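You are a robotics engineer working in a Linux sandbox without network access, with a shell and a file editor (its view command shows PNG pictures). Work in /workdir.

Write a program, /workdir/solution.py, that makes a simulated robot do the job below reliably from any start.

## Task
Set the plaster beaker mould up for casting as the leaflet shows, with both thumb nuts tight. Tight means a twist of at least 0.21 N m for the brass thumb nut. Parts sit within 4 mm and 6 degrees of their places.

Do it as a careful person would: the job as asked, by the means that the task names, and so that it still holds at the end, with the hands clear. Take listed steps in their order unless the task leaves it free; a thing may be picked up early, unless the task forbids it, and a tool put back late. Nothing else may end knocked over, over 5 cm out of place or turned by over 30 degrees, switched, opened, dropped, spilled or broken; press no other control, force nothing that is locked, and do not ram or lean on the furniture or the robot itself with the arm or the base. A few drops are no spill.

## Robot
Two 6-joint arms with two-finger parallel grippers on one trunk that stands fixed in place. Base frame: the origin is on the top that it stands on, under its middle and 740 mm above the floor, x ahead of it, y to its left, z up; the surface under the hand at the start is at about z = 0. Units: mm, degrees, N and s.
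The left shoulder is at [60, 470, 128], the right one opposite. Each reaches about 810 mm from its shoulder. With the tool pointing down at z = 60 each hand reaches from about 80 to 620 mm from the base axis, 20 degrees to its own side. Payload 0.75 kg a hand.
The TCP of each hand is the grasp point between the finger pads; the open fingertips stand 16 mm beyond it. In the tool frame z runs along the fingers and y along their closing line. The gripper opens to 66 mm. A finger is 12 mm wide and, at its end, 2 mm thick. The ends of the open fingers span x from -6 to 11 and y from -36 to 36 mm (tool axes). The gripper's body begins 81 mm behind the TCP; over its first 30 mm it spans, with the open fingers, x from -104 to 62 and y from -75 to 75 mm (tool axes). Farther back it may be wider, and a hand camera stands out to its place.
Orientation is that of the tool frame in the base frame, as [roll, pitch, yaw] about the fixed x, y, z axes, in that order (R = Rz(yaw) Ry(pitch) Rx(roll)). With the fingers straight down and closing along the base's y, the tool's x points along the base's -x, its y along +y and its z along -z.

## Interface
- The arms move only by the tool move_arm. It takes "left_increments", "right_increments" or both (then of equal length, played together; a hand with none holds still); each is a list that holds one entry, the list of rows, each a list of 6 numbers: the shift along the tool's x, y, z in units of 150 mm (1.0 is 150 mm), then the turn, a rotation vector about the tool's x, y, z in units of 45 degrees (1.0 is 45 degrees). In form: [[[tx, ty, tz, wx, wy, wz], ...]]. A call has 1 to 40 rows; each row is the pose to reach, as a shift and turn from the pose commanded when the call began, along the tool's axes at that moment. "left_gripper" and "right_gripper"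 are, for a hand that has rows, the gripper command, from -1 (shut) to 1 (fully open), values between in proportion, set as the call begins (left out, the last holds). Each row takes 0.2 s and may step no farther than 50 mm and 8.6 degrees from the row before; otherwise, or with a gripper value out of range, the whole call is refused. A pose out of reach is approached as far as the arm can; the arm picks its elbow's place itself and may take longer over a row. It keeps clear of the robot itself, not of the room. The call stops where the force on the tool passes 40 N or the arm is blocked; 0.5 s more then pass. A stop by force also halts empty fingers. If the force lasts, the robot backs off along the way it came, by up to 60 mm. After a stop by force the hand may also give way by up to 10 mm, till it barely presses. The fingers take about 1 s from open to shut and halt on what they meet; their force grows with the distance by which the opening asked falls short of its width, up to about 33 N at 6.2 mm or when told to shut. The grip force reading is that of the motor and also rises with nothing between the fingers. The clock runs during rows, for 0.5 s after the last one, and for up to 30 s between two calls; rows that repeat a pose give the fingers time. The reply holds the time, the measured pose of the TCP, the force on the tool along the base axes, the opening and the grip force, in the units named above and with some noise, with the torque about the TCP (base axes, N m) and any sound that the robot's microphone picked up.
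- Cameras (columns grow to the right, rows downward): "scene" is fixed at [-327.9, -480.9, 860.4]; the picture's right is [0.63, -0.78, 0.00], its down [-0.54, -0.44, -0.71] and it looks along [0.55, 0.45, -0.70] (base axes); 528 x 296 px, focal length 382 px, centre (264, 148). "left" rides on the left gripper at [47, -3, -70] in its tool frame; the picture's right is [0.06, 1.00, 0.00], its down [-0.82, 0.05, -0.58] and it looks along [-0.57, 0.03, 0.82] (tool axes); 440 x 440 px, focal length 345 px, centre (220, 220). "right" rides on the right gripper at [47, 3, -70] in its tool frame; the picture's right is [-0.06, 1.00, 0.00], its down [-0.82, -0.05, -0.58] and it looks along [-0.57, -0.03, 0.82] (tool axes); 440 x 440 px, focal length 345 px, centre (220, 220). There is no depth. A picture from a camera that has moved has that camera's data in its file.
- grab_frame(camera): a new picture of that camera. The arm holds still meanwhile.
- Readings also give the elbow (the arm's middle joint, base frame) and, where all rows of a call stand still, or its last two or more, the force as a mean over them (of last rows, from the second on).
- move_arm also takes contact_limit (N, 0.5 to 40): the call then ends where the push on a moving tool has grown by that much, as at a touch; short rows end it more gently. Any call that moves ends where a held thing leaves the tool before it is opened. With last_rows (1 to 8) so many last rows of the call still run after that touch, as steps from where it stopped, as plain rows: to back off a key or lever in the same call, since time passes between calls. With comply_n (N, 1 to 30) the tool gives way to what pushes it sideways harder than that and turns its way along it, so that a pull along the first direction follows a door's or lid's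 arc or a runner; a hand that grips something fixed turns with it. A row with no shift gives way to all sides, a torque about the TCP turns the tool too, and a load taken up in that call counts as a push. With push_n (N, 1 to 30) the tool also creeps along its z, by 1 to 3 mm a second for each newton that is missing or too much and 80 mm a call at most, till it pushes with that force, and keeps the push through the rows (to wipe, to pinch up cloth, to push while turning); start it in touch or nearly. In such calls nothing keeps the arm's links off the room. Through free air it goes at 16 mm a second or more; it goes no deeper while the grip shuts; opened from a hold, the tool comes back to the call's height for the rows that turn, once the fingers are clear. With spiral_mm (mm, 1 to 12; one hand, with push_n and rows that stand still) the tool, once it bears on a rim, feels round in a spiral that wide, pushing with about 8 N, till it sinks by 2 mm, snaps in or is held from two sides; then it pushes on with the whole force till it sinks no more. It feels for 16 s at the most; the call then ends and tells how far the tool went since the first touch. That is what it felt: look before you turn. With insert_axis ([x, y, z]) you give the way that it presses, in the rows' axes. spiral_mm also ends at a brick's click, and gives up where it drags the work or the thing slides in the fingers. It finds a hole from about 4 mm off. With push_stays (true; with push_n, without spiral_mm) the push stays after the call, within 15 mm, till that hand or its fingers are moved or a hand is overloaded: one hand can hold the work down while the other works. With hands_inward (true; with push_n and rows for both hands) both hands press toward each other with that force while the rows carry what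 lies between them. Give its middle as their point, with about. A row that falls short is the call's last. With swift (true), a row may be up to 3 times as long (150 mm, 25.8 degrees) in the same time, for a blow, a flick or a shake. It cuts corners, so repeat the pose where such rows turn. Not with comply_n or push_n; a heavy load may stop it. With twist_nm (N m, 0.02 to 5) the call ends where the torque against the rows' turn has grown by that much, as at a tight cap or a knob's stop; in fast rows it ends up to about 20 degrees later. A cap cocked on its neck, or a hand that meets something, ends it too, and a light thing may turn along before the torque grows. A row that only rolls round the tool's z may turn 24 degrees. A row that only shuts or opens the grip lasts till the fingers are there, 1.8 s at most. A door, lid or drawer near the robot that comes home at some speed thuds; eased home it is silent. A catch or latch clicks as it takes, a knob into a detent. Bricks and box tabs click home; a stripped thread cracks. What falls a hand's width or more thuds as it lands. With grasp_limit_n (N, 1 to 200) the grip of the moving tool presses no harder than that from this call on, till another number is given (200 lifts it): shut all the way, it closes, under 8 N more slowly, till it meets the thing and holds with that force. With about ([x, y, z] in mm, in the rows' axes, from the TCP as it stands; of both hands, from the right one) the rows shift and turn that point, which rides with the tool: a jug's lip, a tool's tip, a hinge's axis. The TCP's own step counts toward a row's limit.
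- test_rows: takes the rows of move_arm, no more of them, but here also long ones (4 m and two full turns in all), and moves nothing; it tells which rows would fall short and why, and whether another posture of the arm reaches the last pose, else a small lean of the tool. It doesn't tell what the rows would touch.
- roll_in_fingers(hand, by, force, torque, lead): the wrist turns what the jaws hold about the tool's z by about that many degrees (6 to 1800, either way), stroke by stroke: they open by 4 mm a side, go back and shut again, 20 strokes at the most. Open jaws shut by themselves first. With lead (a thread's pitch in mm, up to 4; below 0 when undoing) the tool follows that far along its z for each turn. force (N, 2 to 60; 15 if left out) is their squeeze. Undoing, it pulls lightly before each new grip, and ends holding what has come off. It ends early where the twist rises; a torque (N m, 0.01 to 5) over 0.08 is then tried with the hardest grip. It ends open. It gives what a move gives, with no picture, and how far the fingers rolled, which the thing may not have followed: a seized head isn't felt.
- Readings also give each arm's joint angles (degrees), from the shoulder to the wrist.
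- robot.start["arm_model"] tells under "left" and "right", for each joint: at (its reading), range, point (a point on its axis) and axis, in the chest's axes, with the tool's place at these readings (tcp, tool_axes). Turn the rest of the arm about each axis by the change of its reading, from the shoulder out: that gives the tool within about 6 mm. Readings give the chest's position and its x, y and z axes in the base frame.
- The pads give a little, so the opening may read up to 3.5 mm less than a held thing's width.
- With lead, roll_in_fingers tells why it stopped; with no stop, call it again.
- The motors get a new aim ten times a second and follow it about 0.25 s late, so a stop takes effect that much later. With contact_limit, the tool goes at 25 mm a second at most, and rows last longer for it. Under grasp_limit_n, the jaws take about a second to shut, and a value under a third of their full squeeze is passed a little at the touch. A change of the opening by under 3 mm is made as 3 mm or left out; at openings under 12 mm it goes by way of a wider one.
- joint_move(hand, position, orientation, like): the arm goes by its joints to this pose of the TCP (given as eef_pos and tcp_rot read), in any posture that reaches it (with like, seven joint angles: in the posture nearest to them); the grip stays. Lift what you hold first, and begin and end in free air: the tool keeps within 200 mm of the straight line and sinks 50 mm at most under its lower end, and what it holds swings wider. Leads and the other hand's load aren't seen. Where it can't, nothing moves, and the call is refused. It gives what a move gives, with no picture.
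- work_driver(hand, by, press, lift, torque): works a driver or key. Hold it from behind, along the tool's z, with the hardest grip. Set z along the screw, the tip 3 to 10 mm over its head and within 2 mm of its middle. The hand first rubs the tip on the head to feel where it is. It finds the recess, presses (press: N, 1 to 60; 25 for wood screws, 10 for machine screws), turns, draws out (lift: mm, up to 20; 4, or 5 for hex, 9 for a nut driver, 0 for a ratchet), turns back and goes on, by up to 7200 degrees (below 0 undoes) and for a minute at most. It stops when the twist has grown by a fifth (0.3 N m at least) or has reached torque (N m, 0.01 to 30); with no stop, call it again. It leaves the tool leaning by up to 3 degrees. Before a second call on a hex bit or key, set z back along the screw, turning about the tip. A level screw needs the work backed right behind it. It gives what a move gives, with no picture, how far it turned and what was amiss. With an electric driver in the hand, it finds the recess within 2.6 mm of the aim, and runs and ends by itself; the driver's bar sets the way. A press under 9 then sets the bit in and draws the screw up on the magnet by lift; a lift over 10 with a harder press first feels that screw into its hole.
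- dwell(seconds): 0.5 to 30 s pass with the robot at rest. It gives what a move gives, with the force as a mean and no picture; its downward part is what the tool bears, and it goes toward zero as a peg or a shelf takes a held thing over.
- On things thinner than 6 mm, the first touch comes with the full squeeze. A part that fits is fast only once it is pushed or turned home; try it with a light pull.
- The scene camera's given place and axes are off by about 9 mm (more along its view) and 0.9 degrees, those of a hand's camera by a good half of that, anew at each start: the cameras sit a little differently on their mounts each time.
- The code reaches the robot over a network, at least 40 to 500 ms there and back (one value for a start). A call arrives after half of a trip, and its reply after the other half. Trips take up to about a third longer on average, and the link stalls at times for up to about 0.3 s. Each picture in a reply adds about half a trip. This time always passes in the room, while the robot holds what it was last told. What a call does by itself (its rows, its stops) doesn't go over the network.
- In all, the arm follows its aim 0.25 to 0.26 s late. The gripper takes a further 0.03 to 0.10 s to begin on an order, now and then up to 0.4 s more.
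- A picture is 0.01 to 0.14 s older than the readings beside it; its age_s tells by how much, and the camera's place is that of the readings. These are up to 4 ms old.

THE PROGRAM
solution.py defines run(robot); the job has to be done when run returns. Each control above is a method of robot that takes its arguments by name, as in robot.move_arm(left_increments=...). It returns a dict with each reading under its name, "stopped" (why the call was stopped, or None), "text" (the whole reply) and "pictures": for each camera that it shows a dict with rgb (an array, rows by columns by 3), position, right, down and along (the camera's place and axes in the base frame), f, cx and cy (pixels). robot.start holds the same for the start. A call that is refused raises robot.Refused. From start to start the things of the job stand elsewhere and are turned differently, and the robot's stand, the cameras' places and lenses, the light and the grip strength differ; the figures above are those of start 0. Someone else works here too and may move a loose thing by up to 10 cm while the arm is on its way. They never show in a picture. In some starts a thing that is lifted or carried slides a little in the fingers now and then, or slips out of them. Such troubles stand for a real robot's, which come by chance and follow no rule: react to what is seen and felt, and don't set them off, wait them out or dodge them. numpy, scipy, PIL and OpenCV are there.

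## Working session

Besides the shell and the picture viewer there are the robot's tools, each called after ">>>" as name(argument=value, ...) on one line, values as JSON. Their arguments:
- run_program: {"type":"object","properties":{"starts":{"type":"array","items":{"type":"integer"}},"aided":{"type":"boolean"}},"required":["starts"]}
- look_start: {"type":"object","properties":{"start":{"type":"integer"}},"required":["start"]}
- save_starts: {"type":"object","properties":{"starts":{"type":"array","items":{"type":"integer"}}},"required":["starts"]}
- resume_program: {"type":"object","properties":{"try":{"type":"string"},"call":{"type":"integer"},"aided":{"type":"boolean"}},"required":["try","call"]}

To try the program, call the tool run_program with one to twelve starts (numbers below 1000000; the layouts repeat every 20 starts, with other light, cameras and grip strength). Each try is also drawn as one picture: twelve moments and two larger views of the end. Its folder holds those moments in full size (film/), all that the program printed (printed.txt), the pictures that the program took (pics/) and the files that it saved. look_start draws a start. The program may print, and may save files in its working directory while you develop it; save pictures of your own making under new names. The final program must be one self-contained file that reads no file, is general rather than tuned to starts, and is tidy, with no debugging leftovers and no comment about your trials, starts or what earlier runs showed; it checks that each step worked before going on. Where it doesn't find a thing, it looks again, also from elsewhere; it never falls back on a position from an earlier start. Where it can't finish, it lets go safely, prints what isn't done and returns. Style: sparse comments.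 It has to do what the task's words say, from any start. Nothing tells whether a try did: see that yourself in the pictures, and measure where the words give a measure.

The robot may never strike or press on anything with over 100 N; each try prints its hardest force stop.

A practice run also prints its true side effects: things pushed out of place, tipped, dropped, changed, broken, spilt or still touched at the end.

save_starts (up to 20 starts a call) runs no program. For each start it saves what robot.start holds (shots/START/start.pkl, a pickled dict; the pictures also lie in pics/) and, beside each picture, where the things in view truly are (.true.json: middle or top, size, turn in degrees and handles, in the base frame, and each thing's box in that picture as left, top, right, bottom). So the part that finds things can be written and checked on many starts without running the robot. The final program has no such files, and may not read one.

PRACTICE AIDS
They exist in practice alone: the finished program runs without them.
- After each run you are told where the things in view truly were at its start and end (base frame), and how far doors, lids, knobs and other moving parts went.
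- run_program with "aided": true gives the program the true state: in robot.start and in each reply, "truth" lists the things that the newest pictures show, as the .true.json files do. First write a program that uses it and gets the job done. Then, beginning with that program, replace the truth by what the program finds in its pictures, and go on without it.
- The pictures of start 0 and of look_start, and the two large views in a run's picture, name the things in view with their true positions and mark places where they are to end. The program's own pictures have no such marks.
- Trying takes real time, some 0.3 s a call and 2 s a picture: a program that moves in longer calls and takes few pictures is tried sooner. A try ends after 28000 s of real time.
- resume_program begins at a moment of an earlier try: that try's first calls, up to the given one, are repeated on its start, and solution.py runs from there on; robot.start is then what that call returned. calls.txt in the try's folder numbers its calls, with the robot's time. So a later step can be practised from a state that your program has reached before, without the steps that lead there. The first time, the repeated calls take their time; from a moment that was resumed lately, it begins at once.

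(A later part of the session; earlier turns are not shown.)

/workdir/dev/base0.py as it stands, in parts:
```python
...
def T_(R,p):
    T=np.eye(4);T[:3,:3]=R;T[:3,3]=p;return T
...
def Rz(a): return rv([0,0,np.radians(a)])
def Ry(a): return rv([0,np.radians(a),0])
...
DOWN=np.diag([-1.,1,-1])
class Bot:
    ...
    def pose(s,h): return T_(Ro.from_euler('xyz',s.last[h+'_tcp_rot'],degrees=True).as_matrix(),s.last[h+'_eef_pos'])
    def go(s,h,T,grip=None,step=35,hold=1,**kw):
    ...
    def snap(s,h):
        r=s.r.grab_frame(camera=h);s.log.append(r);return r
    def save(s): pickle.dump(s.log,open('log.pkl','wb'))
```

```bash
cd /workdir; ls -R runs/003_start0 | head -70; cat runs/003_start0/calls.txt | head -8; cat > dev/mont.py <<'EOF'
import sys,cv2,numpy as np,glob,argparse,os
ap=argparse.ArgumentParser();ap.add_argument('files',nargs='+');ap.add_argument('-o',default='v/a.png');ap.add_argument('-c',type=int,default=4);ap.add_argument('-s',type=float,default=1);ap.add_argument('-r',action='store_true');ap.add_argument('-g',type=float,default=1);ap.add_argument('-x',type=int,nargs=4)
a=ap.parse_args()
ims=[]
for f in a.files:
    im=cv2.imread(f)
    if a.x: im=im[a.x[1]:a.x[3],a.x[0]:a.x[2]]
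    if a.r: im=im[::-1,::-1]
    if a.g!=1: im=(255*(im/255.)**a.g).astype(np.uint8)
    im=cv2.resize(im,None,fx=a.s,fy=a.s,interpolation=cv2.INTER_CUBIC if a.s>=1 else cv2.INTER_AREA)
    cv2.putText(im,os.path.basename(f)[:-4],(3,14),0,0.45,(0,255,255),1);ims.append(im)
H=max(i.shape[0] for i in ims);W=max(i.shape[1] for i in ims)
ims=[np.pad(i,((0,H-i.shape[0]),(0,W-i.shape[1]),(0,0))) for i in ims]
c=min(a.c,len(ims))
while len(ims)%c: ims.append(ims[0]*0)
cv2.imwrite(a.o,np.vstack([np.hstack(ims[i:i+c]) for i in range(0,len(ims),c)]))
EOF
python3 dev/mont.py -r runs/003_start0/pics/*left.png -s 0.9
```

```text
runs/003_start0:
calls.txt
film
film.png
log.pkl
pics
printed.txt
solution.py

runs/003_start0/film:
00_0s.png
01_0s.png
02_6s.png
03_6s.png
04_12s.png
05_12s.png
06_17s.png
07_17s.png
08_23s.png
09_23s.png
10_26s.png
11_26s.png

runs/003_start0/pics:
000_left.json
000_left.png
000_right.json
000_right.png
000_scene.json
000_scene.png
002_left.json
002_left.png
004_left.json
004_left.png
007_left.json
007_left.png
009_left.json
009_left.png
011_left.json
011_left.png
014_left.json
014_left.png
016_left.json
016_left.png
018_left.json
018_left.png
021_left.json
021_left.png
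023_left.json
023_left.png
025_left.json
025_left.png
028_left.json
028_left.png
030_left.json
030_left.png
1 2.3 s move_arm
2 2.5 s grab_frame
3 4.1 s move_arm
4 4.3 s grab_frame
5 5.9 s move_arm
6 6.1 s grab_frame
7 7.8 s move_arm
8 8.0 s grab_frame
```

View /workdir/v/a.png

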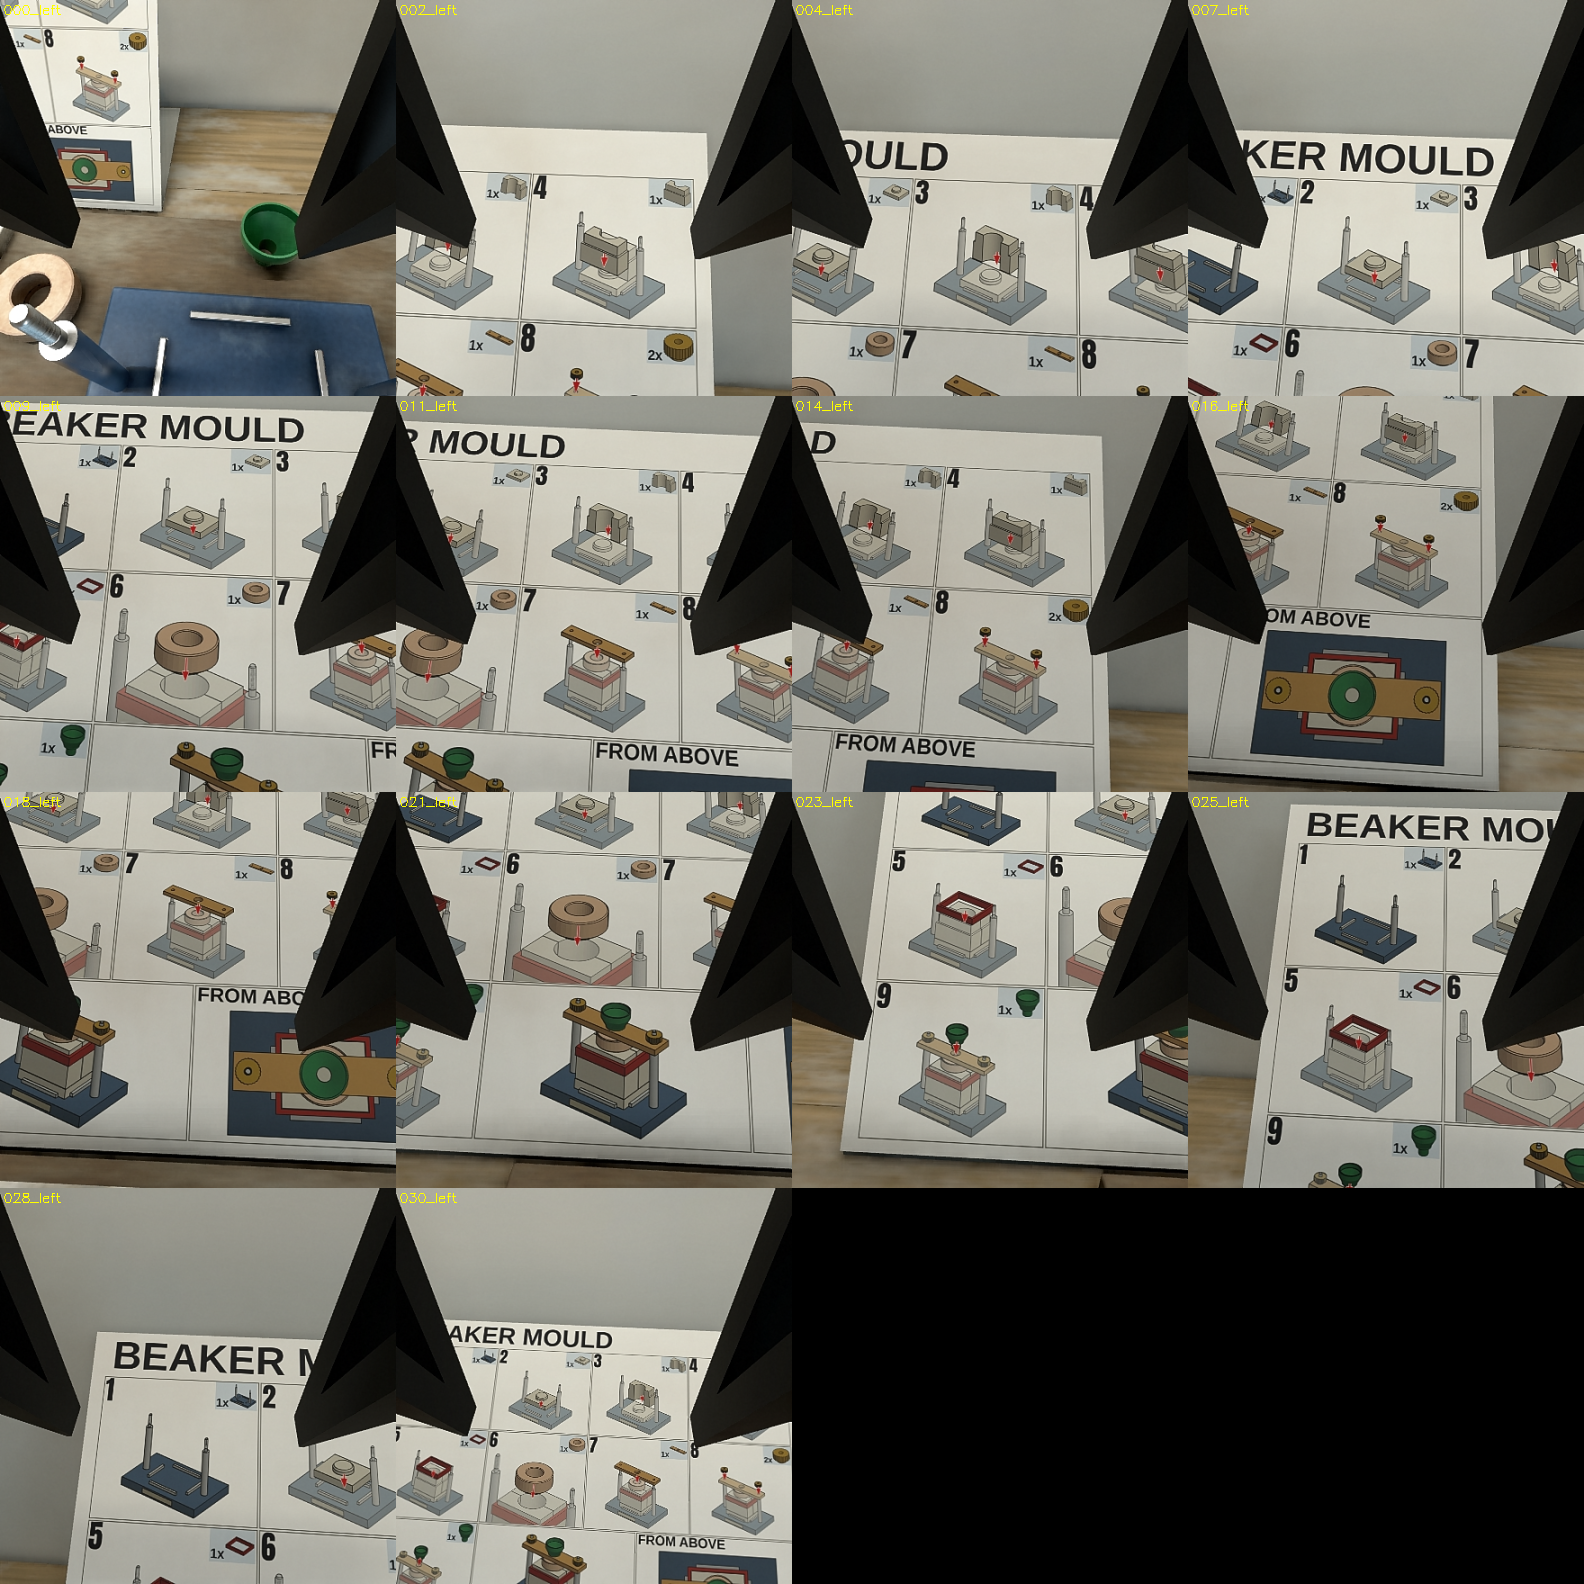

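```bash
cd /workdir
cat >> dev/base0.py <<'EOF'
L1=305.9;A1=11.23;L2=300.;L3=199.7
SG={'left':-1,'right':1}
def ik(h,T):
    sg=SG[h];S=np.array([60,-470*sg,128.])
    w=T[:3,3]-L3*T[:3,2]-S
    az=np.degrees(np.arctan2(w[1],w[0]));r=np.hypot(w[0],w[1]);d=np.linalg.norm(w)
    if d>L1+L2-8 or d<120 or r<60:return None
    a=np.degrees(np.arctan2(r,w[2]))
    u=a-np.degrees(np.arccos((L1*L1+d*d-L2*L2)/(2*L1*d)));f=a+np.degrees(np.arccos((L2*L2+d*d-L1*L1)/(2*L2*d)))
    M=(Rz(az)@Ry(f)).T@T[:3,:3]
    q5,q6,q7=Ro.from_matrix(M).as_euler('ZYZ',degrees=True)
    q=np.array([sg*az,u-A1,0,f-u+A1,sg*q5,q6,sg*q7])
    if q[1]>68 or q[3]>170 or abs(q5)>85 or q6>122 or q6<12 or abs(q7)>168:return None
    return q
def lookpose(b,h,R,target,d):
    C=T_(R,[0,0,0])@b.cam[h]
    return T_(R,np.array(target,float)-C[:3,2]*d-C[:3,3])
EOF
python3 - <<'EOF'
exec(open('/workdir/dev/base0.py').read())
for s in range(4):
  d=pickle.load(open(f'/workdir/shots/{s}/start.pkl','rb'))
  class R: start=d
  b=Bot(R)
  for h in SG:
    print(ik(h,b.pose(h)).round(1),d[h+'_joint angles'],d[h+'_eef_pos'],d['pictures'][h]['f'],d['pictures'][h]['cx']);print(b.cam[h][:3].round(3).tolist())
EOF
cat dev/base0.py > solution.py; cat >> solution.py <<'EOF'
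def run(robot):
    b=Bot(robot)
    def shot(h,T,tag):
        if ik(h,T) is None: print('unreach',tag);return
        q0=np.array(b.last[h+'_joint angles']);q1=ik(h,T)
        if abs(q1[6]-q0[6])>150:
            M=b.cmd[h]@T_(Rz(SG[h]*(q1[6]-q0[6])/2),[0,0,0]);M[2,3]=max(M[2,3],230);b.go(h,M)
        b.go(h,T,hold=2);r=b.snap(h);r['read']=b.last;r['tag']=tag;r['cmd']=T;r['h']=h
    def up(h):
        M=b.cmd[h].copy();M[2,3]=max(250,M[2,3]);b.go(h,M)
    b.go('right',T_(DOWN,[300,-420,250]))
    for tag,tg,d,yaws in [('base',(325,25,60),330,[-150,-110,-70,-30,10,50]),('half',(269,316,55),170,[-150,-110,-70,-30,10,50,90,125]),('foot',(410,315,30),190,[70,35,0,-45,-90]),('collar',(382,199,30),150,[-30,-70,-110]),('half2',(133,261,50),170,[-150,-110,-70,-30,10,50])]:
        up('left')
        for i,y in enumerate(yaws):
            T=lookpose(b,'left',Rz(y)@Ry([-10,10][i%2])@DOWN,tg,d)
            if i==0:
                M=T.copy();M[2,3]=max(M[2,3],250);b.go('left',M)
            shot('left',T,tag)
    up('left');b.go('left',T_(DOWN,[300,420,250]))
    for tag,tg,d,yaws in [('base',(325,25,60),330,[150,110,70,30,-10,-50]),('nut',(354,-227,20),130,[-60,0,60,120]),('hoop',(389,-351,20),190,[140,90,40,-10,-60]),('bar',(167,-244,20),230,[-20,25,70,115,160]),('ring',(415,-150,25),140,[70,20]),('funnel',(443,-2,40),170,[60,100])]:
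        up('right')
        for i,y in enumerate(yaws):
            T=lookpose(b,'right',Rz(y)@Ry([-10,10][i%2] if tag!='funnel' else -15)@DOWN,tg,d if tag!='funnel' else 260)
            if i==0:
                M=T.copy();M[2,3]=max(M[2,3],250);b.go('right',M)
            shot('right',T,tag)
    b.save()
EOF
```

```text
[ 54.5  33.    0.   40.6   0.  107.5  54.5] [54.5, 32.9, 0.0, 40.8, 0.0, 107.4, 54.5] [348.8, 64.9, 232.6] 345.4 220.0
[[0.06, -0.816, -0.574, 48.444], [0.998, 0.049, 0.035, -3.411], [-0.0, -0.575, 0.818, -70.851]]
[38.2 -2.5  0.  91.6  0.1 91.5 38.2] [38.2, -2.5, 0.0, 91.6, 0.1, 91.5, 38.2] [330.6, -256.7, 235.3] 345.4 220.0
[[-0.059, -0.817, -0.574, 48.809], [0.998, -0.049, -0.034, 2.836], [-0.001, -0.575, 0.818, -69.593]]
[ 5.400e+01  2.960e+01  0.000e+00  4.600e+01 -1.000e-01  1.052e+02
  5.390e+01] [54.0, 29.6, 0.0, 46.0, -0.1, 105.2, 53.9] [346.7, 75.2, 234.2] 345.4 220.0
[[0.06, -0.816, -0.575, 47.987], [0.998, 0.05, 0.034, -3.618], [0.001, -0.576, 0.818, -70.816]]
[27.   5.7  0.  81.5 -0.1 93.5 27. ] [27.0, 5.8, 0.0, 81.4, -0.1, 93.6, 26.9] [404.2, -294.6, 235.3] 345.4 220.0
[[-0.059, -0.817, -0.574, 48.426], [0.998, -0.048, -0.035, 3.018], [0.002, -0.575, 0.818, -69.119]]
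[ 51.2  16.2   0.   57.8   0.  106.8  51.3] [51.2, 16.3, 0.0, 57.7, 0.0, 106.8, 51.2] [327.5, 137.7, 282.4] 345.4 220.0
[[0.06, -0.817, -0.573, 48.428], [0.998, 0.048, 0.036, -3.674], [-0.002, -0.574, 0.819, -70.922]]
[52.2 18.7  0.  63.6 -0.  98.6 52.1] [52.2, 18.7, 0.0, 63.5, 0.0, 98.7, 52.1] [334.2, -117.2, 233.9] 345.4 220.0
[[-0.06, -0.818, -0.572, 48.5], [0.998, -0.049, -0.034, 3.536], [-0.0, -0.573, 0.82, -69.428]]
[ 62.7  33.6   0.   39.3   0.  107.9  62.5] [62.7, 33.8, 0.0, 38.9, 0.1, 108.1, 62.5] [288.9, 25.7, 233.2] 345.4 220.0
[[0.062, -0.818, -0.572, 47.882], [0.998, 0.05, 0.036, -3.994], [-0.001, -0.573, 0.819, -71.322]]
[ 49.1   0.2   0.   75.5  -0.  105.1  49. ] [49.1, 0.2, 0.0, 75.5, 0.0, 105.1, 49.0] [288.0, -206.5, 302.4] 345.4 220.0
[[-0.059, -0.818, -0.573, 48.701], [0.998, -0.048, -0.034, 3.256], [0.0, -0.574, 0.819, -69.516]]
```

>>> run_program(starts=[0], aided=true)

```text
start 0: the program ran to its end; ended at 175 s after 115 calls; force stops 1, the hardest at 62 N; side effects: none; picture: runs/004_start0/film.png
truly, at the start (base frame, mm): mould clamp base middle [325.0, 25.0, 101.0], turned -90.0 degrees; plaster foot block middle [410.0, 315.0, 29.0], turned -90.0 degrees; plaster mould half middle [269.0, 316.0, 50.0], turned -22.0 degrees; plaster mould half middle [133.0, 261.0, 45.0], turned -57.0 degrees; mould hoop middle [389.0, -351.0, 20.0], turned 28.0 degrees; plaster pouring collar middle [382.0, 199.0, 28.0], turned -144.0 degrees; wooden clamp bar middle [167.0, -244.0, 18.0], turned -21.0 degrees; slip funnel middle [443.0, -2.0, 39.0], turned -104.0 degrees; brass thumb nut middle [272.0, -133.0, 21.0], turned -13.0 degrees; brass thumb nut middle [354.0, -227.0, 21.0], turned -152.0 degrees; mould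 board middle [325.0, 25.0, 6.0], turned -90.0 degrees; wooden funnel ring middle [415.0, -150.0, 24.0], turned -90.0 degrees; mould leaflet middle [591.0, 320.0, 133.0], turned -90.0 degrees
truly, at the end (base frame, mm): mould clamp base middle [325.0, 25.0, 101.0], turned -90.0 degrees; plaster foot block middle [410.0, 315.0, 29.0], turned -90.0 degrees; plaster mould half middle [269.0, 316.0, 50.0], turned -22.0 degrees; plaster mould half middle [133.0, 261.0, 45.0], turned -57.0 degrees; mould hoop middle [389.0, -351.0, 20.0], turned 28.0 degrees; plaster pouring collar middle [382.0, 199.0, 28.0], turned -144.0 degrees; wooden clamp bar middle [167.0, -244.0, 18.0], turned -21.0 degrees; slip funnel middle [443.0, -2.0, 39.0], turned -104.0 degrees; brass thumb nut middle [272.0, -133.0, 21.0], turned -13.0 degrees; brass thumb nut middle [354.0, -227.0, 21.0], turned -152.0 degrees; wooden funnel ring middle [415.0, -150.0, 24.0], turned -90.0 degrees; mould board middle [325.0, 25.0, 6.0], turned -90.0 degrees; mould leaflet middle [604.0, 321.0, 133.0], turned -90.0 degrees; orange t-shirt middle [309.0, 571.0, 35.0], its own corners (two of the hem, then the upper outer ends) [[229.0, 576.0, 2.0], [306.0, 595.0, 2.0], [326.0, 471.0, 1.0], [249.0, 643.0, 3.0]], the middle of its top edge [402.0, 519.0, 2.0], 18% lying open
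 -1.6, -2.9] []
right t 107.7 stop None err [-73.   13.2  -1.6] [ -3.3   0.9 -26.7] F [0.4, 0.4, -1.3] []
right t 110.1 stop None err [-77.2   5.9   7.8] [ -2.1   0.6 -26.9] F [0.4, 1.2, 3.0] []
right t 113.1 stop None err [-88.9   9.2  -2.1] [ -3.5   1.1 -26.9] F [3.4, 5.2, -3.0] []
right t 116.2 stop None err [-102.6   10.2    2.1] [ -3.5   1.  -27.2] F [2.8, 4.6, -1.9] []
right t 119.2 stop None err [-101.4   -3.2    7. ] [ -2.2   0.7 -27.3] F [-2.5, -3.9, -0.7] []
right t 121.6 stop None err [-95.2   6.2  -2.8] [ -3.7   1.3 -27.4] F [0.1, 0.1, -2.5] []
right t 123.7 stop None err [-173.3  -14.1    9.8] [ -2.4   1.2 -27.3] F [4.4, 1.1, 2.0] []
right t 125.9 stop None err [-179.5  -19.1   15. ] [ -2.    0.2 -27.2] F [0.0, 0.6, 2.8] []
right t 128.7 stop None err [-172.5    5.8   11.4] [ -2.2   0.7 -26.9] F [-2.2, -3.0, -3.3] []
right t 131.6 stop None err [-165.6   31.    12.5] [ -2.6   0.8 -26.8] F [2.2, 3.4, 1.3] []
right t 134.4 stop None err [-142.7   16.8    9.7] [ -2.3   0.4 -26.5] F [-3.9, -2.3, -1.2] []
right t 137.3 stop None err [-117.9    5.7    8. ] [ -2.3   0.6 -27. ] F [-1.0, -3.0, -0.7] []
right t 139.5 stop None err [-113.1   13.7    0.9] [ -3.3   1.1 -27.2] F [-0.1, 0.2, -3.1] []
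right t 142.2 stop None err [-47.  130.    2.7] [ -2.4   0.2 -27.1] F [1.8, -6.5, -4.5] []
right t 143.7 stop None err [-47.8 128.8  12.4] [ -1.9   0.2 -26.8] F [1.3, 0.3, 2.8] []
right t 146.6 stop None err [-80.1 120.1   4.3] [ -3.5   0.  -27. ] F [-1.2, 7.6, -0.2] []
right t 149.4 stop None err [-115.2  118.4   10.8] [ -3.4  -0.2 -27.6] F [-1.9, 6.4, 0.2] []
right t 152.3 stop None err [-105.9   84.8   11.9] [ -2.2   0.4 -26.9] F [-0.1, -4.1, -1.8] []
right t 155.1 stop None err [-105.6   51.5    9.3] [ -3.4   0.5 -27.1] F [2.6, 4.9, 0.9] []
right t 157.1 stop None err [-102.9   55.5    5.7] [ -3.2   0.7 -27.1] F [0.2, -0.7, -3.0] []
right t 160.5 stop None err [-76.9 -19.3   7.3] [ -2.4   0.9 -26.6] F [-3.9, -4.0, -2.7] []
right t 162.8 stop None err [-78.2 -23.2  12. ] [ -1.9   0.6 -26.8] F [-0.2, -0.3, 2.7] []
right t 165.6 stop None err [-64.8 -25.1   6.1] [ -2.4   0.7 -26.4] F [-5.3, -3.6, -0.5] []
right t 168.2 stop None err [-57.9 -18.2  -1.1] [ -3.3   1.  -27. ] F [-2.3, -3.4, -2.4] []
right t 170.3 stop None err [-36.2 -10.1  -7.7] [ -4.3   1.6 -27.4] F [5.1, 6.2, 3.4] []
right t 172.0 stop None err [-41.1 -15.8  -1.9] [ -3.6   1.2 -26.9] F [3.4, 4.0, 1.4] []
right t 174.6 stop None err [-61.8 -54.8   4.9] [ -2.7   0.8 -27.1] F [-6.0, -3.5, -2.5] []
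```

```bash
cd /workdir; head -45 runs/004_start0/printed.txt | cut -c1-260; python3 dev/mont.py -r $(ls runs/004_start0/pics/*left.png | tail -n +2) -s 0.6 -c 6
```

```text
right t 1.9 stop None err [ 3.3  1.5 -2.3] [0.2 0.4 0.1] F [5.0, 1.2, 1.9] []
left t 3.0 stop None err [-1.   1.4  4.4] [-0.5 -0.3  0. ] F [-7.6, 10.0, -6.6] []
left t 6.5 stop None err [-47.4 -19.3  -0.5] [ 5.2  1.  55. ] F [0.4, -0.5, 0.7] []
unreach base
left t 7.7 stop None err [ 69.6 -24.4 -26. ] [-15.3   6.5  16.5] F [-2.4, 3.2, -0.7] []
left t 10.4 stop None err [ 55.5 -68.8 -34.8] [-14.3   7.2  16.4] F [5.7, -5.3, 2.2] []
left t 12.7 stop None err [ 92.2 -44.6  -0.7] [-16.6   4.6  13.6] F [0.9, -0.8, -0.1] []
left t 14.3 stop None err [147.2   3.7  41.1] [-16.1  14.7 -14.6] F [-2.1, 3.5, -1.1] []
unreach base
left t 15.6 stop None err [146.9   5.1  25.4] [-16.1  14.5 -14.7] F [-2.8, 2.6, -0.8] []
left t 20.6 stop None err [ 209.9  -74.1 -109.6] [-17.2  13.7 -15.6] F [-12.7, 0.2, 6.0] []
left t 21.9 stop stopped in row 4 (left hand): the force on the tool passed its limit at 62 N (the readings are from after the stop); the commanded pose is now the measured one err [199.6 -84.4  13.1] [-17.5  10.4 -15.2] F [-9.6, 2.9, -1.1] []
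left t 24.5 stop None err [209.  -66.1   8.2] [-17.3  11.2 -14.6] F [10.0, -2.9, 0.5] []
left t 27.2 stop None err [211.  -65.    9.4] [-17.5  11.3 -15. ] F [8.6, -1.9, -0.1] []
left t 29.8 stop None err [204.2 -51.9  33.3] [-17.8   9.4 -14.9] F [-9.3, 3.1, -3.2] []
left t 32.5 stop None err [198.7 -47.6  38. ] [-17.6  10.6 -14.5] F [8.1, -2.8, 0.5] []
left t 35.1 stop None err [192.8 -52.6  46.4] [-17.5   9.5 -15.2] F [-8.2, 2.3, -3.6] []
left t 37.8 stop None err [182.5 -59.6  54.4] [-17.6   9.5 -15. ] F [-8.6, 5.9, -3.6] []
left t 40.4 stop None err [193.9 -66.4  25.6] [-17.2  11.2 -14.9] F [9.7, -3.2, 1.5] []
left t 42.4 stop None err [215.8 -31.5  32.5] [-17.6   9.5 -14.8] F [-12.6, 3.4, -7.9] []
left t 43.5 stop None err [129.1   8.5  36.8] [-31.1  15.6  36.5] F [-3.1, 0.4, -0.9] []
left t 45.8 stop None err [117.1 -74.4  55.3] [-30.4  16.6  36.5] F [5.5, -2.3, 2.1] []
left t 48.4 stop None err [ 95.1 -84.2  29.9] [-29.5  17.2  36.7] F [8.7, -2.9, -0.8] []
left t 51.1 stop None err [  86.2 -121.7   42.2] [-29.4  17.4  37. ] F [7.1, -3.1, -0.1] []
left t 53.9 stop None err [  53.4 -101.4   20.4] [-30.6  16.   36.5] F [-7.8, 1.2, -1.4] []
left t 56.7 stop None err [  18.7 -114.4  -14.7] [-29.8  17.6  36.6] F [6.4, -1.5, -1.3] []
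left t 59.0 stop None err [ 31.8 -32.1 -44.3] [-30.4  18.1  36.7] F [-0.8, -0.2, -3.7] []
left t 61.6 stop None err [152.5  -7.1  61.1] [-30.8  16.5  36.6] F [-9.8, 4.5, -5.8] []
left t 63.9 stop None err [ 138.6 -104.1   96.7] [-31.   15.8  36.3] F [1.4, -0.7, 3.1] []
left t 66.5 stop None err [127.1 -86.4  74.8] [-30.3  16.5  36.6] F [-12.4, 4.2, -3.4] []
left t 69.2 stop None err [110.8 -88.   42.7] [-29.   17.4  37. ] F [9.9, -3.1, -0.7] []
left t 71.7 stop None err [129.1  10.3  11.8] [-29.3  18.1  37. ] F [-2.4, -0.2, -4.0] []
left t 74.0 stop None err [ 149.2 -109.    88.8] [-29.9  16.8  37. ] F [6.6, -2.5, 4.8] []
left t 76.1 stop None err [ 131.1 -186.4  125.5] [-30.9  15.4  36.3] F [1.5, 0.1, 2.9] []
left t 78.7 stop None err [ 138.7 -195.8  131.7] [-30.5  15.9  36.5] F [-4.3, 5.2, -4.2] []
left t 81.3 stop None err [ 135.2 -232.5  133.7] [-29.3  16.3  36.5] F [5.4, -5.2, 2.2] []
left t 84.0 stop None err [ 159.  -211.4  157.6] [-30.3  15.8  36.2] F [-5.2, 4.5, -4.5] []
left t 86.6 stop None err [ 183.1 -223.2  181.8] [-30.4  15.9  36.5] F [-4.0, 6.9, -5.3] []
left t 89.2 stop None err [ 187.9 -196.3  157.7] [-28.8  16.1  36. ] F [6.4, -6.4, 3.4] []
left t 91.2 stop None err [ 202.5 -127.6  136.1] [-28.8  16.6  36.5] F [-1.6, -0.2, -4.7] []
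left t 93.8 stop None err [ 40.8 -93.8  -2.4] [-30.7  17.2  36.7] F [6.6, -1.2, 2.0] []
right t 94.9 stop None err [ 3.1  1.  -2.1] [0.2 0.4 0.1] F [-0.4, 0.2, -0.2] []
right t 98.8 stop None err [-26.8 -64.4  -5.1] [ -3.1   1.1 -27.6] F [-4.3, -3.5, -2.0] []
unreach base
unreach base
```

View /workdir/v/a.png

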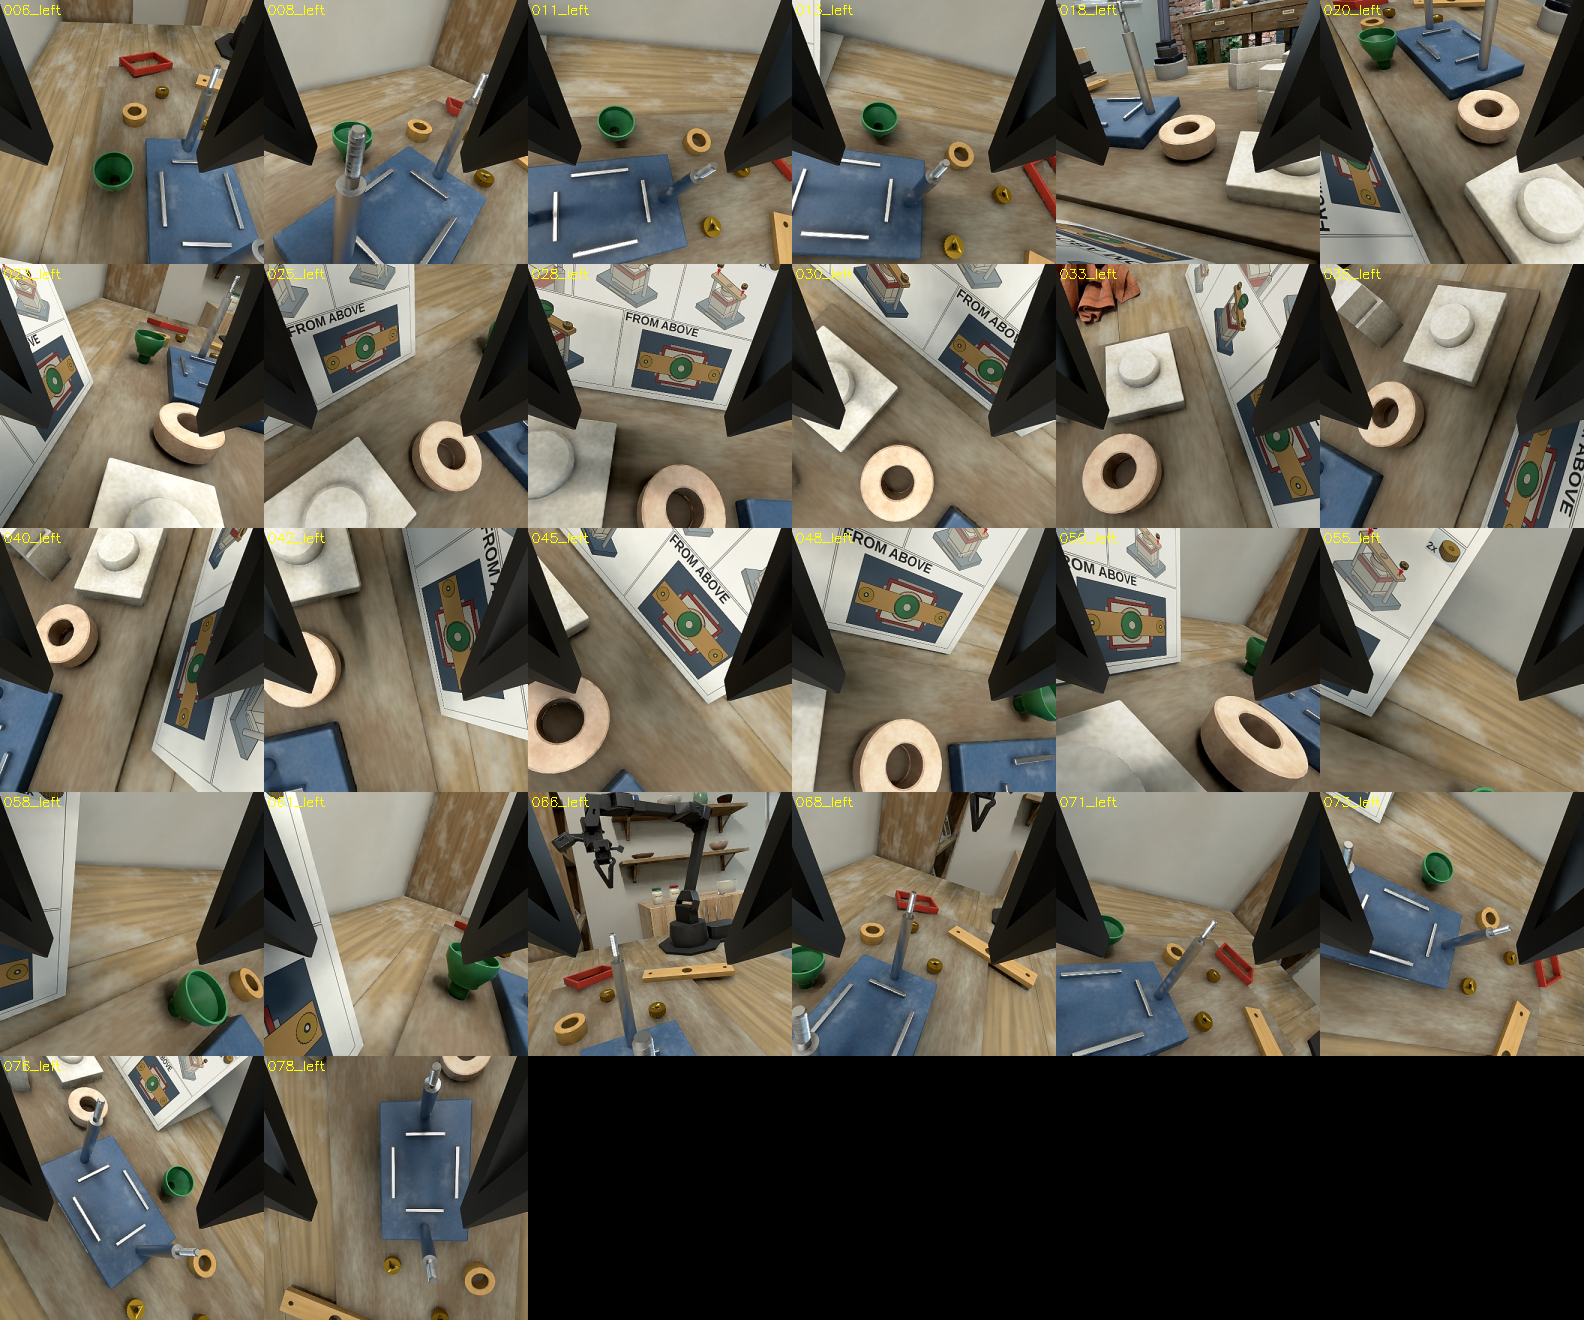

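```bash
cd /workdir; python3 - <<'EOF'
import pickle
L=pickle.load(open('runs/004_start0/log.pkl','rb'))
import re
keys=set()
for r in L:
    keys|=set(r['read'].keys())
    ex=[l for l in r['read']['text'].split('\n') if not re.match(r'(left|right)_(eef|tcp|wrist|torque|width|grasp|joint|elbow)|chest|time',l)]
    if len(ex)>1: print(r['tag'],r['read'][r['h']+'_joint angles'],ex)
print(keys)
print(L[0]['truth'])
EOF
```

```text
base [42.8, 45.3, 0.0, 13.5, 7.8, 119.6, -46.9] ['left hand out of reach, approached as far as the arm can: row 1 (row 1: the arm is stretched; short by 18.0 mm and 7.0 degrees)', "left joints allow a turn about the tool's z of: [120.0, -220.0]"]
base [47.8, 3.0, 0.0, 95.5, 16.1, 64.3, -9.4] ['left_mean force: [5.31, -5.03, 1.65]', 'right_mean force: [3.87, 1.38, 1.38]', "left joints allow a turn about the tool's z of: [160.0, -180.0]"]
base [52.4, 42.0, 0.0, 16.3, 20.6, 116.5, 44.7] ['left hand out of reach, approached as far as the arm can: row 6 (row 6: the arm is stretched; short by 10.0 mm and 3.0 degrees)', "left joints allow a turn about the tool's z of: [220.0, -130.0]"]
base [58.2, 43.5, 0.0, 14.2, 14.4, 112.2, 61.4] ['left hand out of reach, approached as far as the arm can: row 3 (row 3: the arm is stretched; short by 21.0 mm and 7.0 degrees)', "left joints allow a turn about the tool's z of: [230.0, -110.0]"]
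half [15.2, 44.7, 0.0, 44.8, 24.2, 106.6, -147.5] ["left joints allow a turn about the tool's z of: [20.0, -320.0]", 'stops so far: 1, the hardest at 62 N', 'stopped in row 4 (left hand): the force on the tool passed its limit at 62 N (the readings are from after the stop); the commanded pose is now the measured one']
half [19.2, 25.7, 0.0, 71.4, 9.6, 87.7, -106.5] ['left_mean force: [10.28, -2.99, 1.6]', 'right_mean force: [0.7, -0.46, 0.38]', "left joints allow a turn about the tool's z of: [60.0, -280.0]", 'stops so far: 1, the hardest at 62 N']
half [9.9, 20.1, 0.0, 87.6, 27.8, 81.7, -80.3] ['left_mean force: [8.49, -1.61, 0.1]', 'right_mean force: [0.76, -0.35, 0.42]', "left joints allow a turn about the tool's z of: [90.0, -250.0]", 'stops so far: 1, the hardest at 62 N']
half [19.7, 23.3, 0.0, 72.4, 14.8, 99.0, -26.7] ['left_mean force: [-7.89, 3.18, -2.45]', 'right_mean force: [0.56, -0.59, 0.53]', "left joints allow a turn about the tool's z of: [140.0, -200.0]", 'stops so far: 1, the hardest at 62 N']
half [23.7, 7.9, 0.0, 96.5, 17.2, 72.0, 15.6] ['left_mean force: [7.13, -2.9, 0.93]', 'right_mean force: [0.53, -0.57, 0.5]', "left joints allow a turn about the tool's z of: [190.0, -160.0]", 'stops so far: 1, the hardest at 62 N']
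half [20.2, 24.2, 0.0, 70.9, 27.2, 96.4, 54.6] ['left_mean force: [-8.44, 2.89, -2.79]', 'right_mean force: [0.43, -0.34, 0.42]', "left joints allow a turn about the tool's z of: [230.0, -120.0]", 'stops so far: 1, the hardest at 62 N']
half [30.6, 28.1, 0.0, 62.0, 10.3, 94.3, 105.2] ['left_mean force: [-8.42, 5.05, -3.25]', 'right_mean force: [0.76, -0.56, 0.73]', "left joints allow a turn about the tool's z of: [280.0, -70.0]", 'stops so far: 1, the hardest at 62 N']
half [19.8, 26.8, 0.0, 69.8, 26.9, 84.6, 128.5] ['left_mean force: [9.69, -3.69, 1.25]', 'right_mean force: [0.43, -0.67, 0.46]', "left joints allow a turn about the tool's z of: [300.0, -40.0]", 'stops so far: 1, the hardest at 62 N']
foot [24.8, 35.7, 0.0, 54.2, 25.5, 88.3, 130.7] ['left_mean force: [6.48, -2.68, 2.77]', 'right_mean force: [0.35, -0.46, 0.54]', "left joints allow a turn about the tool's z of: [300.0, -40.0]", 'stops so far: 1, the hardest at 62 N']
foot [16.9, 23.0, 0.0, 83.0, 45.1, 75.8, 77.0] ['left_mean force: [8.6, -2.64, -0.03]', 'right_mean force: [0.58, -0.45, 0.52]', "left joints allow a turn about the tool's z of: [250.0, -90.0]", 'stops so far: 1, the hardest at 62 N']
foot [28.1, 11.4, 0.0, 95.5, 26.1, 61.3, 57.7] ['left_mean force: [7.09, -3.16, 0.39]', 'right_mean force: [0.54, -0.37, 0.44]', "left joints allow a turn about the tool's z of: [230.0, -110.0]", 'stops so far: 1, the hardest at 62 N']
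foot [16.3, 18.4, 0.0, 88.5, 35.2, 82.0, -2.1] ['left_mean force: [-7.25, 1.79, -1.13]', 'right_mean force: [0.6, -0.89, 0.66]', "left joints allow a turn about the tool's z of: [170.0, -170.0]", 'stops so far: 1, the hardest at 62 N']
foot [9.9, 12.6, 0.0, 111.8, 49.3, 58.8, -68.0] ['left_mean force: [6.86, -1.41, -1.46]', 'right_mean force: [0.53, -0.6, 0.56]', "left joints allow a turn about the tool's z of: [100.0, -240.0]", 'stops so far: 1, the hardest at 62 N']
collar [31.6, 23.5, 0.0, 74.1, 27.3, 62.3, 33.4] ['left_mean force: [1.77, -0.97, 2.77]', 'right_mean force: [0.34, -0.63, 0.48]', "left joints allow a turn about the tool's z of: [200.0, -140.0]", 'stops so far: 1, the hardest at 62 N']
collar [26.3, 41.3, 0.0, 45.0, 31.4, 94.0, -6.7] ['left_mean force: [-11.23, 5.15, -2.83]', 'right_mean force: [0.4, -0.62, 0.6]', "left joints allow a turn about the tool's z of: [160.0, -180.0]", 'stops so far: 1, the hardest at 62 N']
collar [21.6, 31.1, 0.0, 76.2, 44.7, 65.9, -65.4] ['left_mean force: [9.66, -3.62, -0.63]', 'right_mean force: [0.4, -0.24, 0.48]', "left joints allow a turn about the tool's z of: [110.0, -240.0]", 'stops so far: 1, the hardest at 62 N']
half2 [38.9, 1.3, 0.0, 97.9, 42.7, 64.5, -88.0] ['left_mean force: [1.23, -0.31, 2.53]', 'right_mean force: [0.24, -0.45, 0.29]', "left joints allow a turn about the tool's z of: [80.0, -260.0]", 'stops so far: 1, the hardest at 62 N']
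half2 [49.2, 4.4, 0.0, 82.6, 21.9, 80.5, -25.8] ['left_mean force: [-4.22, 5.74, -4.08]', 'right_mean force: [0.55, -0.37, 0.73]', "left joints allow a turn about the tool's z of: [150.0, -200.0]", 'stops so far: 1, the hardest at 62 N']
half2 [56.5, -7.8, 0.0, 104.1, 21.9, 51.6, 18.0] ['left_mean force: [4.22, -5.3, 2.21]', 'right_mean force: [0.54, -0.37, 0.67]', "left joints allow a turn about the tool's z of: [190.0, -150.0]", 'stops so far: 1, the hardest at 62 N']
half2 [49.6, 5.2, 0.0, 80.9, 34.4, 78.4, 51.5] ['left_mean force: [-4.86, 4.85, -3.84]', 'right_mean force: [0.33, -0.73, 0.32]', "left joints allow a turn about the tool's z of: [220.0, -120.0]", 'stops so far: 1, the hardest at 62 N']
half2 [61.9, 10.2, 0.0, 68.9, 10.7, 77.2, 110.9] ['left_mean force: [-3.92, 7.03, -5.23]', 'right_mean force: [0.64, -0.6, 0.17]', "left joints allow a turn about the tool's z of: [280.0, -60.0]", 'stops so far: 1, the hardest at 62 N']
half2 [49.3, 7.6, 0.0, 79.9, 34.1, 66.0, 129.9] ['left_mean force: [5.45, -6.43, 3.34]', 'right_mean force: [0.47, -0.96, 0.65]', "left joints allow a turn about the tool's z of: [300.0, -40.0]", 'stops so far: 1, the hardest at 62 N']
base [68.5, 6.8, 0.0, 82.7, -4.1, 85.7, 25.6] ['left_mean force: [6.13, -1.36, 1.77]', 'right_mean force: [2.83, 6.71, 2.07]', "right joints allow a turn about the tool's z of: [150.0, -200.0]", 'stops so far: 1, the hardest at 62 N']
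nut [57.3, 12.0, 0.0, 108.9, -6.2, 69.5, 146.8] ['left_mean force: [6.17, -1.08, 1.6]', 'right_mean force: [0.19, 0.37, 1.92]', "right joints allow a turn about the tool's z of: [20.0, -320.0]", 'stops so far: 1, the hardest at 62 N']
nut [48.1, 4.9, 0.0, 118.9, 10.1, 62.6, 70.2] ['left_mean force: [6.13, -1.07, 1.84]', 'right_mean force: [3.87, 4.38, -1.77]', "right joints allow a turn about the tool's z of: [100.0, -240.0]", 'stops so far: 1, the hardest at 62 N']
nut [55.3, -6.4, 0.0, 133.4, -5.6, 47.5, 26.0] ['left_mean force: [5.85, -1.32, 1.77]', 'right_mean force: [3.4, 4.17, -0.85]', "right joints allow a turn about the tool's z of: [150.0, -200.0]", 'stops so far: 1, the hardest at 62 N']
nut [52.4, 3.8, 0.0, 118.5, -7.3, 67.8, -37.0] ['left_mean force: [6.37, -1.2, 1.59]', 'right_mean force: [-2.47, -3.54, -0.24]', "right joints allow a turn about the tool's z of: [210.0, -130.0]", 'stops so far: 1, the hardest at 62 N']
hoop [6.2, -21.1, 0.0, 135.3, 8.2, 69.8, -109.7] ['left_mean force: [5.79, -1.2, 1.73]', 'right_mean force: [-0.18, 0.14, 2.29]', "right joints allow a turn about the tool's z of: [280.0, -60.0]", 'stops so far: 1, the hardest at 62 N']
hoop [34.3, -24.9, 0.0, 135.1, -5.8, 80.8, -27.3] ['left_mean force: [6.23, -1.46, 1.85]', 'right_mean force: [-1.92, -1.94, -2.11]', "right joints allow a turn about the tool's z of: [200.0, -140.0]", 'stops so far: 1, the hardest at 62 N']
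hoop [54.3, -42.4, 0.0, 148.9, -7.3, 68.8, 43.3] ['left_mean force: [5.8, -1.35, 1.89]', 'right_mean force: [2.56, 3.07, 1.19]', "right joints allow a turn about the tool's z of: [130.0, -220.0]", 'stops so far: 1, the hardest at 62 N']
hoop [37.6, -22.7, 0.0, 133.5, 8.8, 74.2, 71.5] ['left_mean force: [6.08, -1.21, 1.66]', 'right_mean force: [-3.17, -1.89, -1.75]', "right joints allow a turn about the tool's z of: [100.0, -240.0]", 'stops so far: 1, the hardest at 62 N']
hoop [52.5, -6.5, 0.0, 123.3, -7.2, 73.2, 142.0] ['left_mean force: [6.07, -1.3, 1.73]', 'right_mean force: [-2.59, -3.63, -0.82]', "right joints allow a turn about the tool's z of: [30.0, -310.0]", 'stops so far: 1, the hardest at 62 N']
bar [97.6, 15.6, 0.0, 88.0, -4.9, 86.2, 145.0] ["right hand out of reach, approached as far as the arm can: row 4 (row 4: the arm would meet the robot's body; short by 4.0 mm and 0.0 degrees)", "right joints allow a turn about the tool's z of: [0.0, -40.0]", 'stops so far: 1, the hardest at 62 N']
bar [88.9, -2.6, 0.0, 107.8, 11.0, 78.3, 88.5] ['left_mean force: [5.81, -1.33, 2.22]', 'right_mean force: [-0.09, 6.13, 0.25]', "right joints allow a turn about the tool's z of: [80.0, -260.0]", 'stops so far: 1, the hardest at 62 N']
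bar [106.7, -17.7, 0.0, 127.4, -7.9, 69.1, 66.8] ['left_mean force: [5.81, -1.15, 1.65]', 'right_mean force: [-1.68, 4.83, 0.61]', "right joints allow a turn about the tool's z of: [100.0, -240.0]", 'stops so far: 1, the hardest at 62 N']
bar [84.8, -10.1, 0.0, 114.6, 0.1, 87.7, -3.3] ['left_mean force: [5.74, -1.51, 1.68]', 'right_mean force: [-0.64, -4.31, -1.66]', "right joints allow a turn about the tool's z of: [170.0, -170.0]", 'stops so far: 1, the hardest at 62 N']
bar [60.9, -16.1, 0.0, 126.5, 9.7, 70.2, -75.1] ['left_mean force: [5.72, -1.21, 1.87]', 'right_mean force: [2.12, 4.91, 0.79]', "right joints allow a turn about the tool's z of: [250.0, -100.0]", 'stops so far: 1, the hardest at 62 N']
ring [45.3, 4.3, 0.0, 115.6, -0.9, 52.2, 2.5] ['left_mean force: [5.91, -1.45, 1.72]', 'right_mean force: [-0.17, 0.15, 2.57]', "right joints allow a turn about the tool's z of: [170.0, -170.0]", 'stops so far: 1, the hardest at 62 N']
ring [43.6, 17.7, 0.0, 95.6, 7.2, 75.6, 47.9] ['left_mean force: [6.14, -1.33, 1.77]', 'right_mean force: [-4.59, -3.92, -0.35]', "right joints allow a turn about the tool's z of: [120.0, -220.0]", 'stops so far: 1, the hardest at 62 N']
funnel [54.1, 8.9, 0.0, 94.4, -6.1, 66.4, 22.6] ['left_mean force: [5.85, -1.26, 1.95]', 'right_mean force: [2.79, 3.86, 0.89]', "right joints allow a turn about the tool's z of: [150.0, -190.0]", 'stops so far: 1, the hardest at 62 N']
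funnel [36.0, 10.3, 0.0, 91.3, 8.4, 69.1, -39.3] ['left_mean force: [5.96, -1.16, 1.7]', 'right_mean force: [-5.06, -3.24, -1.78]', "right joints allow a turn about the tool's z of: [210.0, -130.0]", 'stops so far: 1, the hardest at 62 N']
{'left_mean force', 'time_s', 'left_tcp_rot', 'left_elbow', 'pictures', 'left hand out of reach, approached as far as the arm can', 'chest position', 'right_grasp_force', 'right_width', 'left_eef_pos', 'right_mean force', 'left_grasp_force', 'stopped', 'chest axes', 'left_wrist_force', 'left_torque', 'right_wrist_force', 'left_joint angles', 'right_elbow', "left joints allow a turn about the tool's z of", 'stops so far', 'text', 'right_tcp_rot', 'stopped in row 4 (left hand)', 'right hand out of reach, approached as far as the arm can', "right joints allow a turn about the tool's z of", 'right_eef_pos', 'right_torque', 'right_joint angles', 'truth', 'left_width'}
[{'name': 'mould clamp base', 'centre': [325.0, 25.0, 101.0], 'size': [220.0, 140.0, 178.0], 'yaw': -90.0, 'tilt': 0, 'foot_top_z': [12.0, 190.0]}, {'name': 'plaster foot block', 'centre': [410.0, 315.0, 29.0], 'size': [109.0, 89.0, 33.0], 'yaw': -90.0, 'tilt': 0, 'foot_top_z': [12.0, 45.0]}, {'name': 'plaster mould half', 'centre': [269.0, 316.0, 50.0], 'size': [108.0, 44.0, 75.0], 'yaw': -22.0, 'tilt': 0, 'foot_top_z': [12.0, 87.0]}, {'name': 'plaster mould half', 'centre': [133.0, 261.0, 45.0], 'size': [108.0, 44.0, 75.0], 'yaw': -57.0, 'tilt': 9, 'foot_top_z': [0.0, 89.0]}, {'name': 'mould hoop', 'centre': [389.0, -351.0, 20.0], 'size': [112.0, 92.0, 18.0], 'yaw': 28.0, 'tilt': 10, 'foot_top_z': [0.0, 40.0]}, {'name': 'plaster pouring collar', 'centre': [382.0, 199.0, 28.0], 'size': [70.0, 67.0, 32.0], 'yaw': -144.0, 'tilt': 0, 'foot_top_z': [12.0, 44.0]}, {'name': 'wooden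 clamp bar', 'centre': [167.0, -244.0, 18.0], 'size': [210.0, 44.0, 12.0], 'yaw': -21.0, 'tilt': 0, 'foot_top_z': [12.0, 24.0]}, {'name': 'slip funnel', 'centre': [443.0, -2.0, 39.0], 'size': [56.0, 53.0, 54.0], 'yaw': -104.0, 'tilt': 0, 'foot_top_z': [12.0, 66.0]}, {'name': 'brass thumb nut', 'centre': [272.0, -133.0, 21.0], 'size': [30.0, 30.0, 17.0], 'yaw': -13.0, 'tilt': 0, 'foot_top_z': [12.0, 29.0]}, {'name': 'brass thumb nut', 'centre': [354.0, -227.0, 21.0], 'size': [30.0, 30.0, 17.0], 'yaw': -152.0, 'tilt': 0, 'foot_top_z': [12.0, 29.0]}, {'name': 'mould board', 'centre': [325.0, 25.0, 6.0], 'size': [740.0, 320.0, 12.0], 'yaw': -90.0, 'tilt': 0, 'foot_top_z': [0.0, 12.0]}, {'name': 'mould leaflet', 'centre': [591.0, 320.0, 133.0], 'size': [420.0, 193.0, 265.0], 'yaw': -90.0, 'tilt': 0, 'foot_top_z': [0.0, 265.0]}, {'name': 'wooden funnel ring', 'centre': [415.0, -150.0, 24.0], 'size': [48.0, 46.0, 24.0], 'yaw': -90.0, 'tilt': 0, 'foot_top_z': [12.0, 36.0]}]
```

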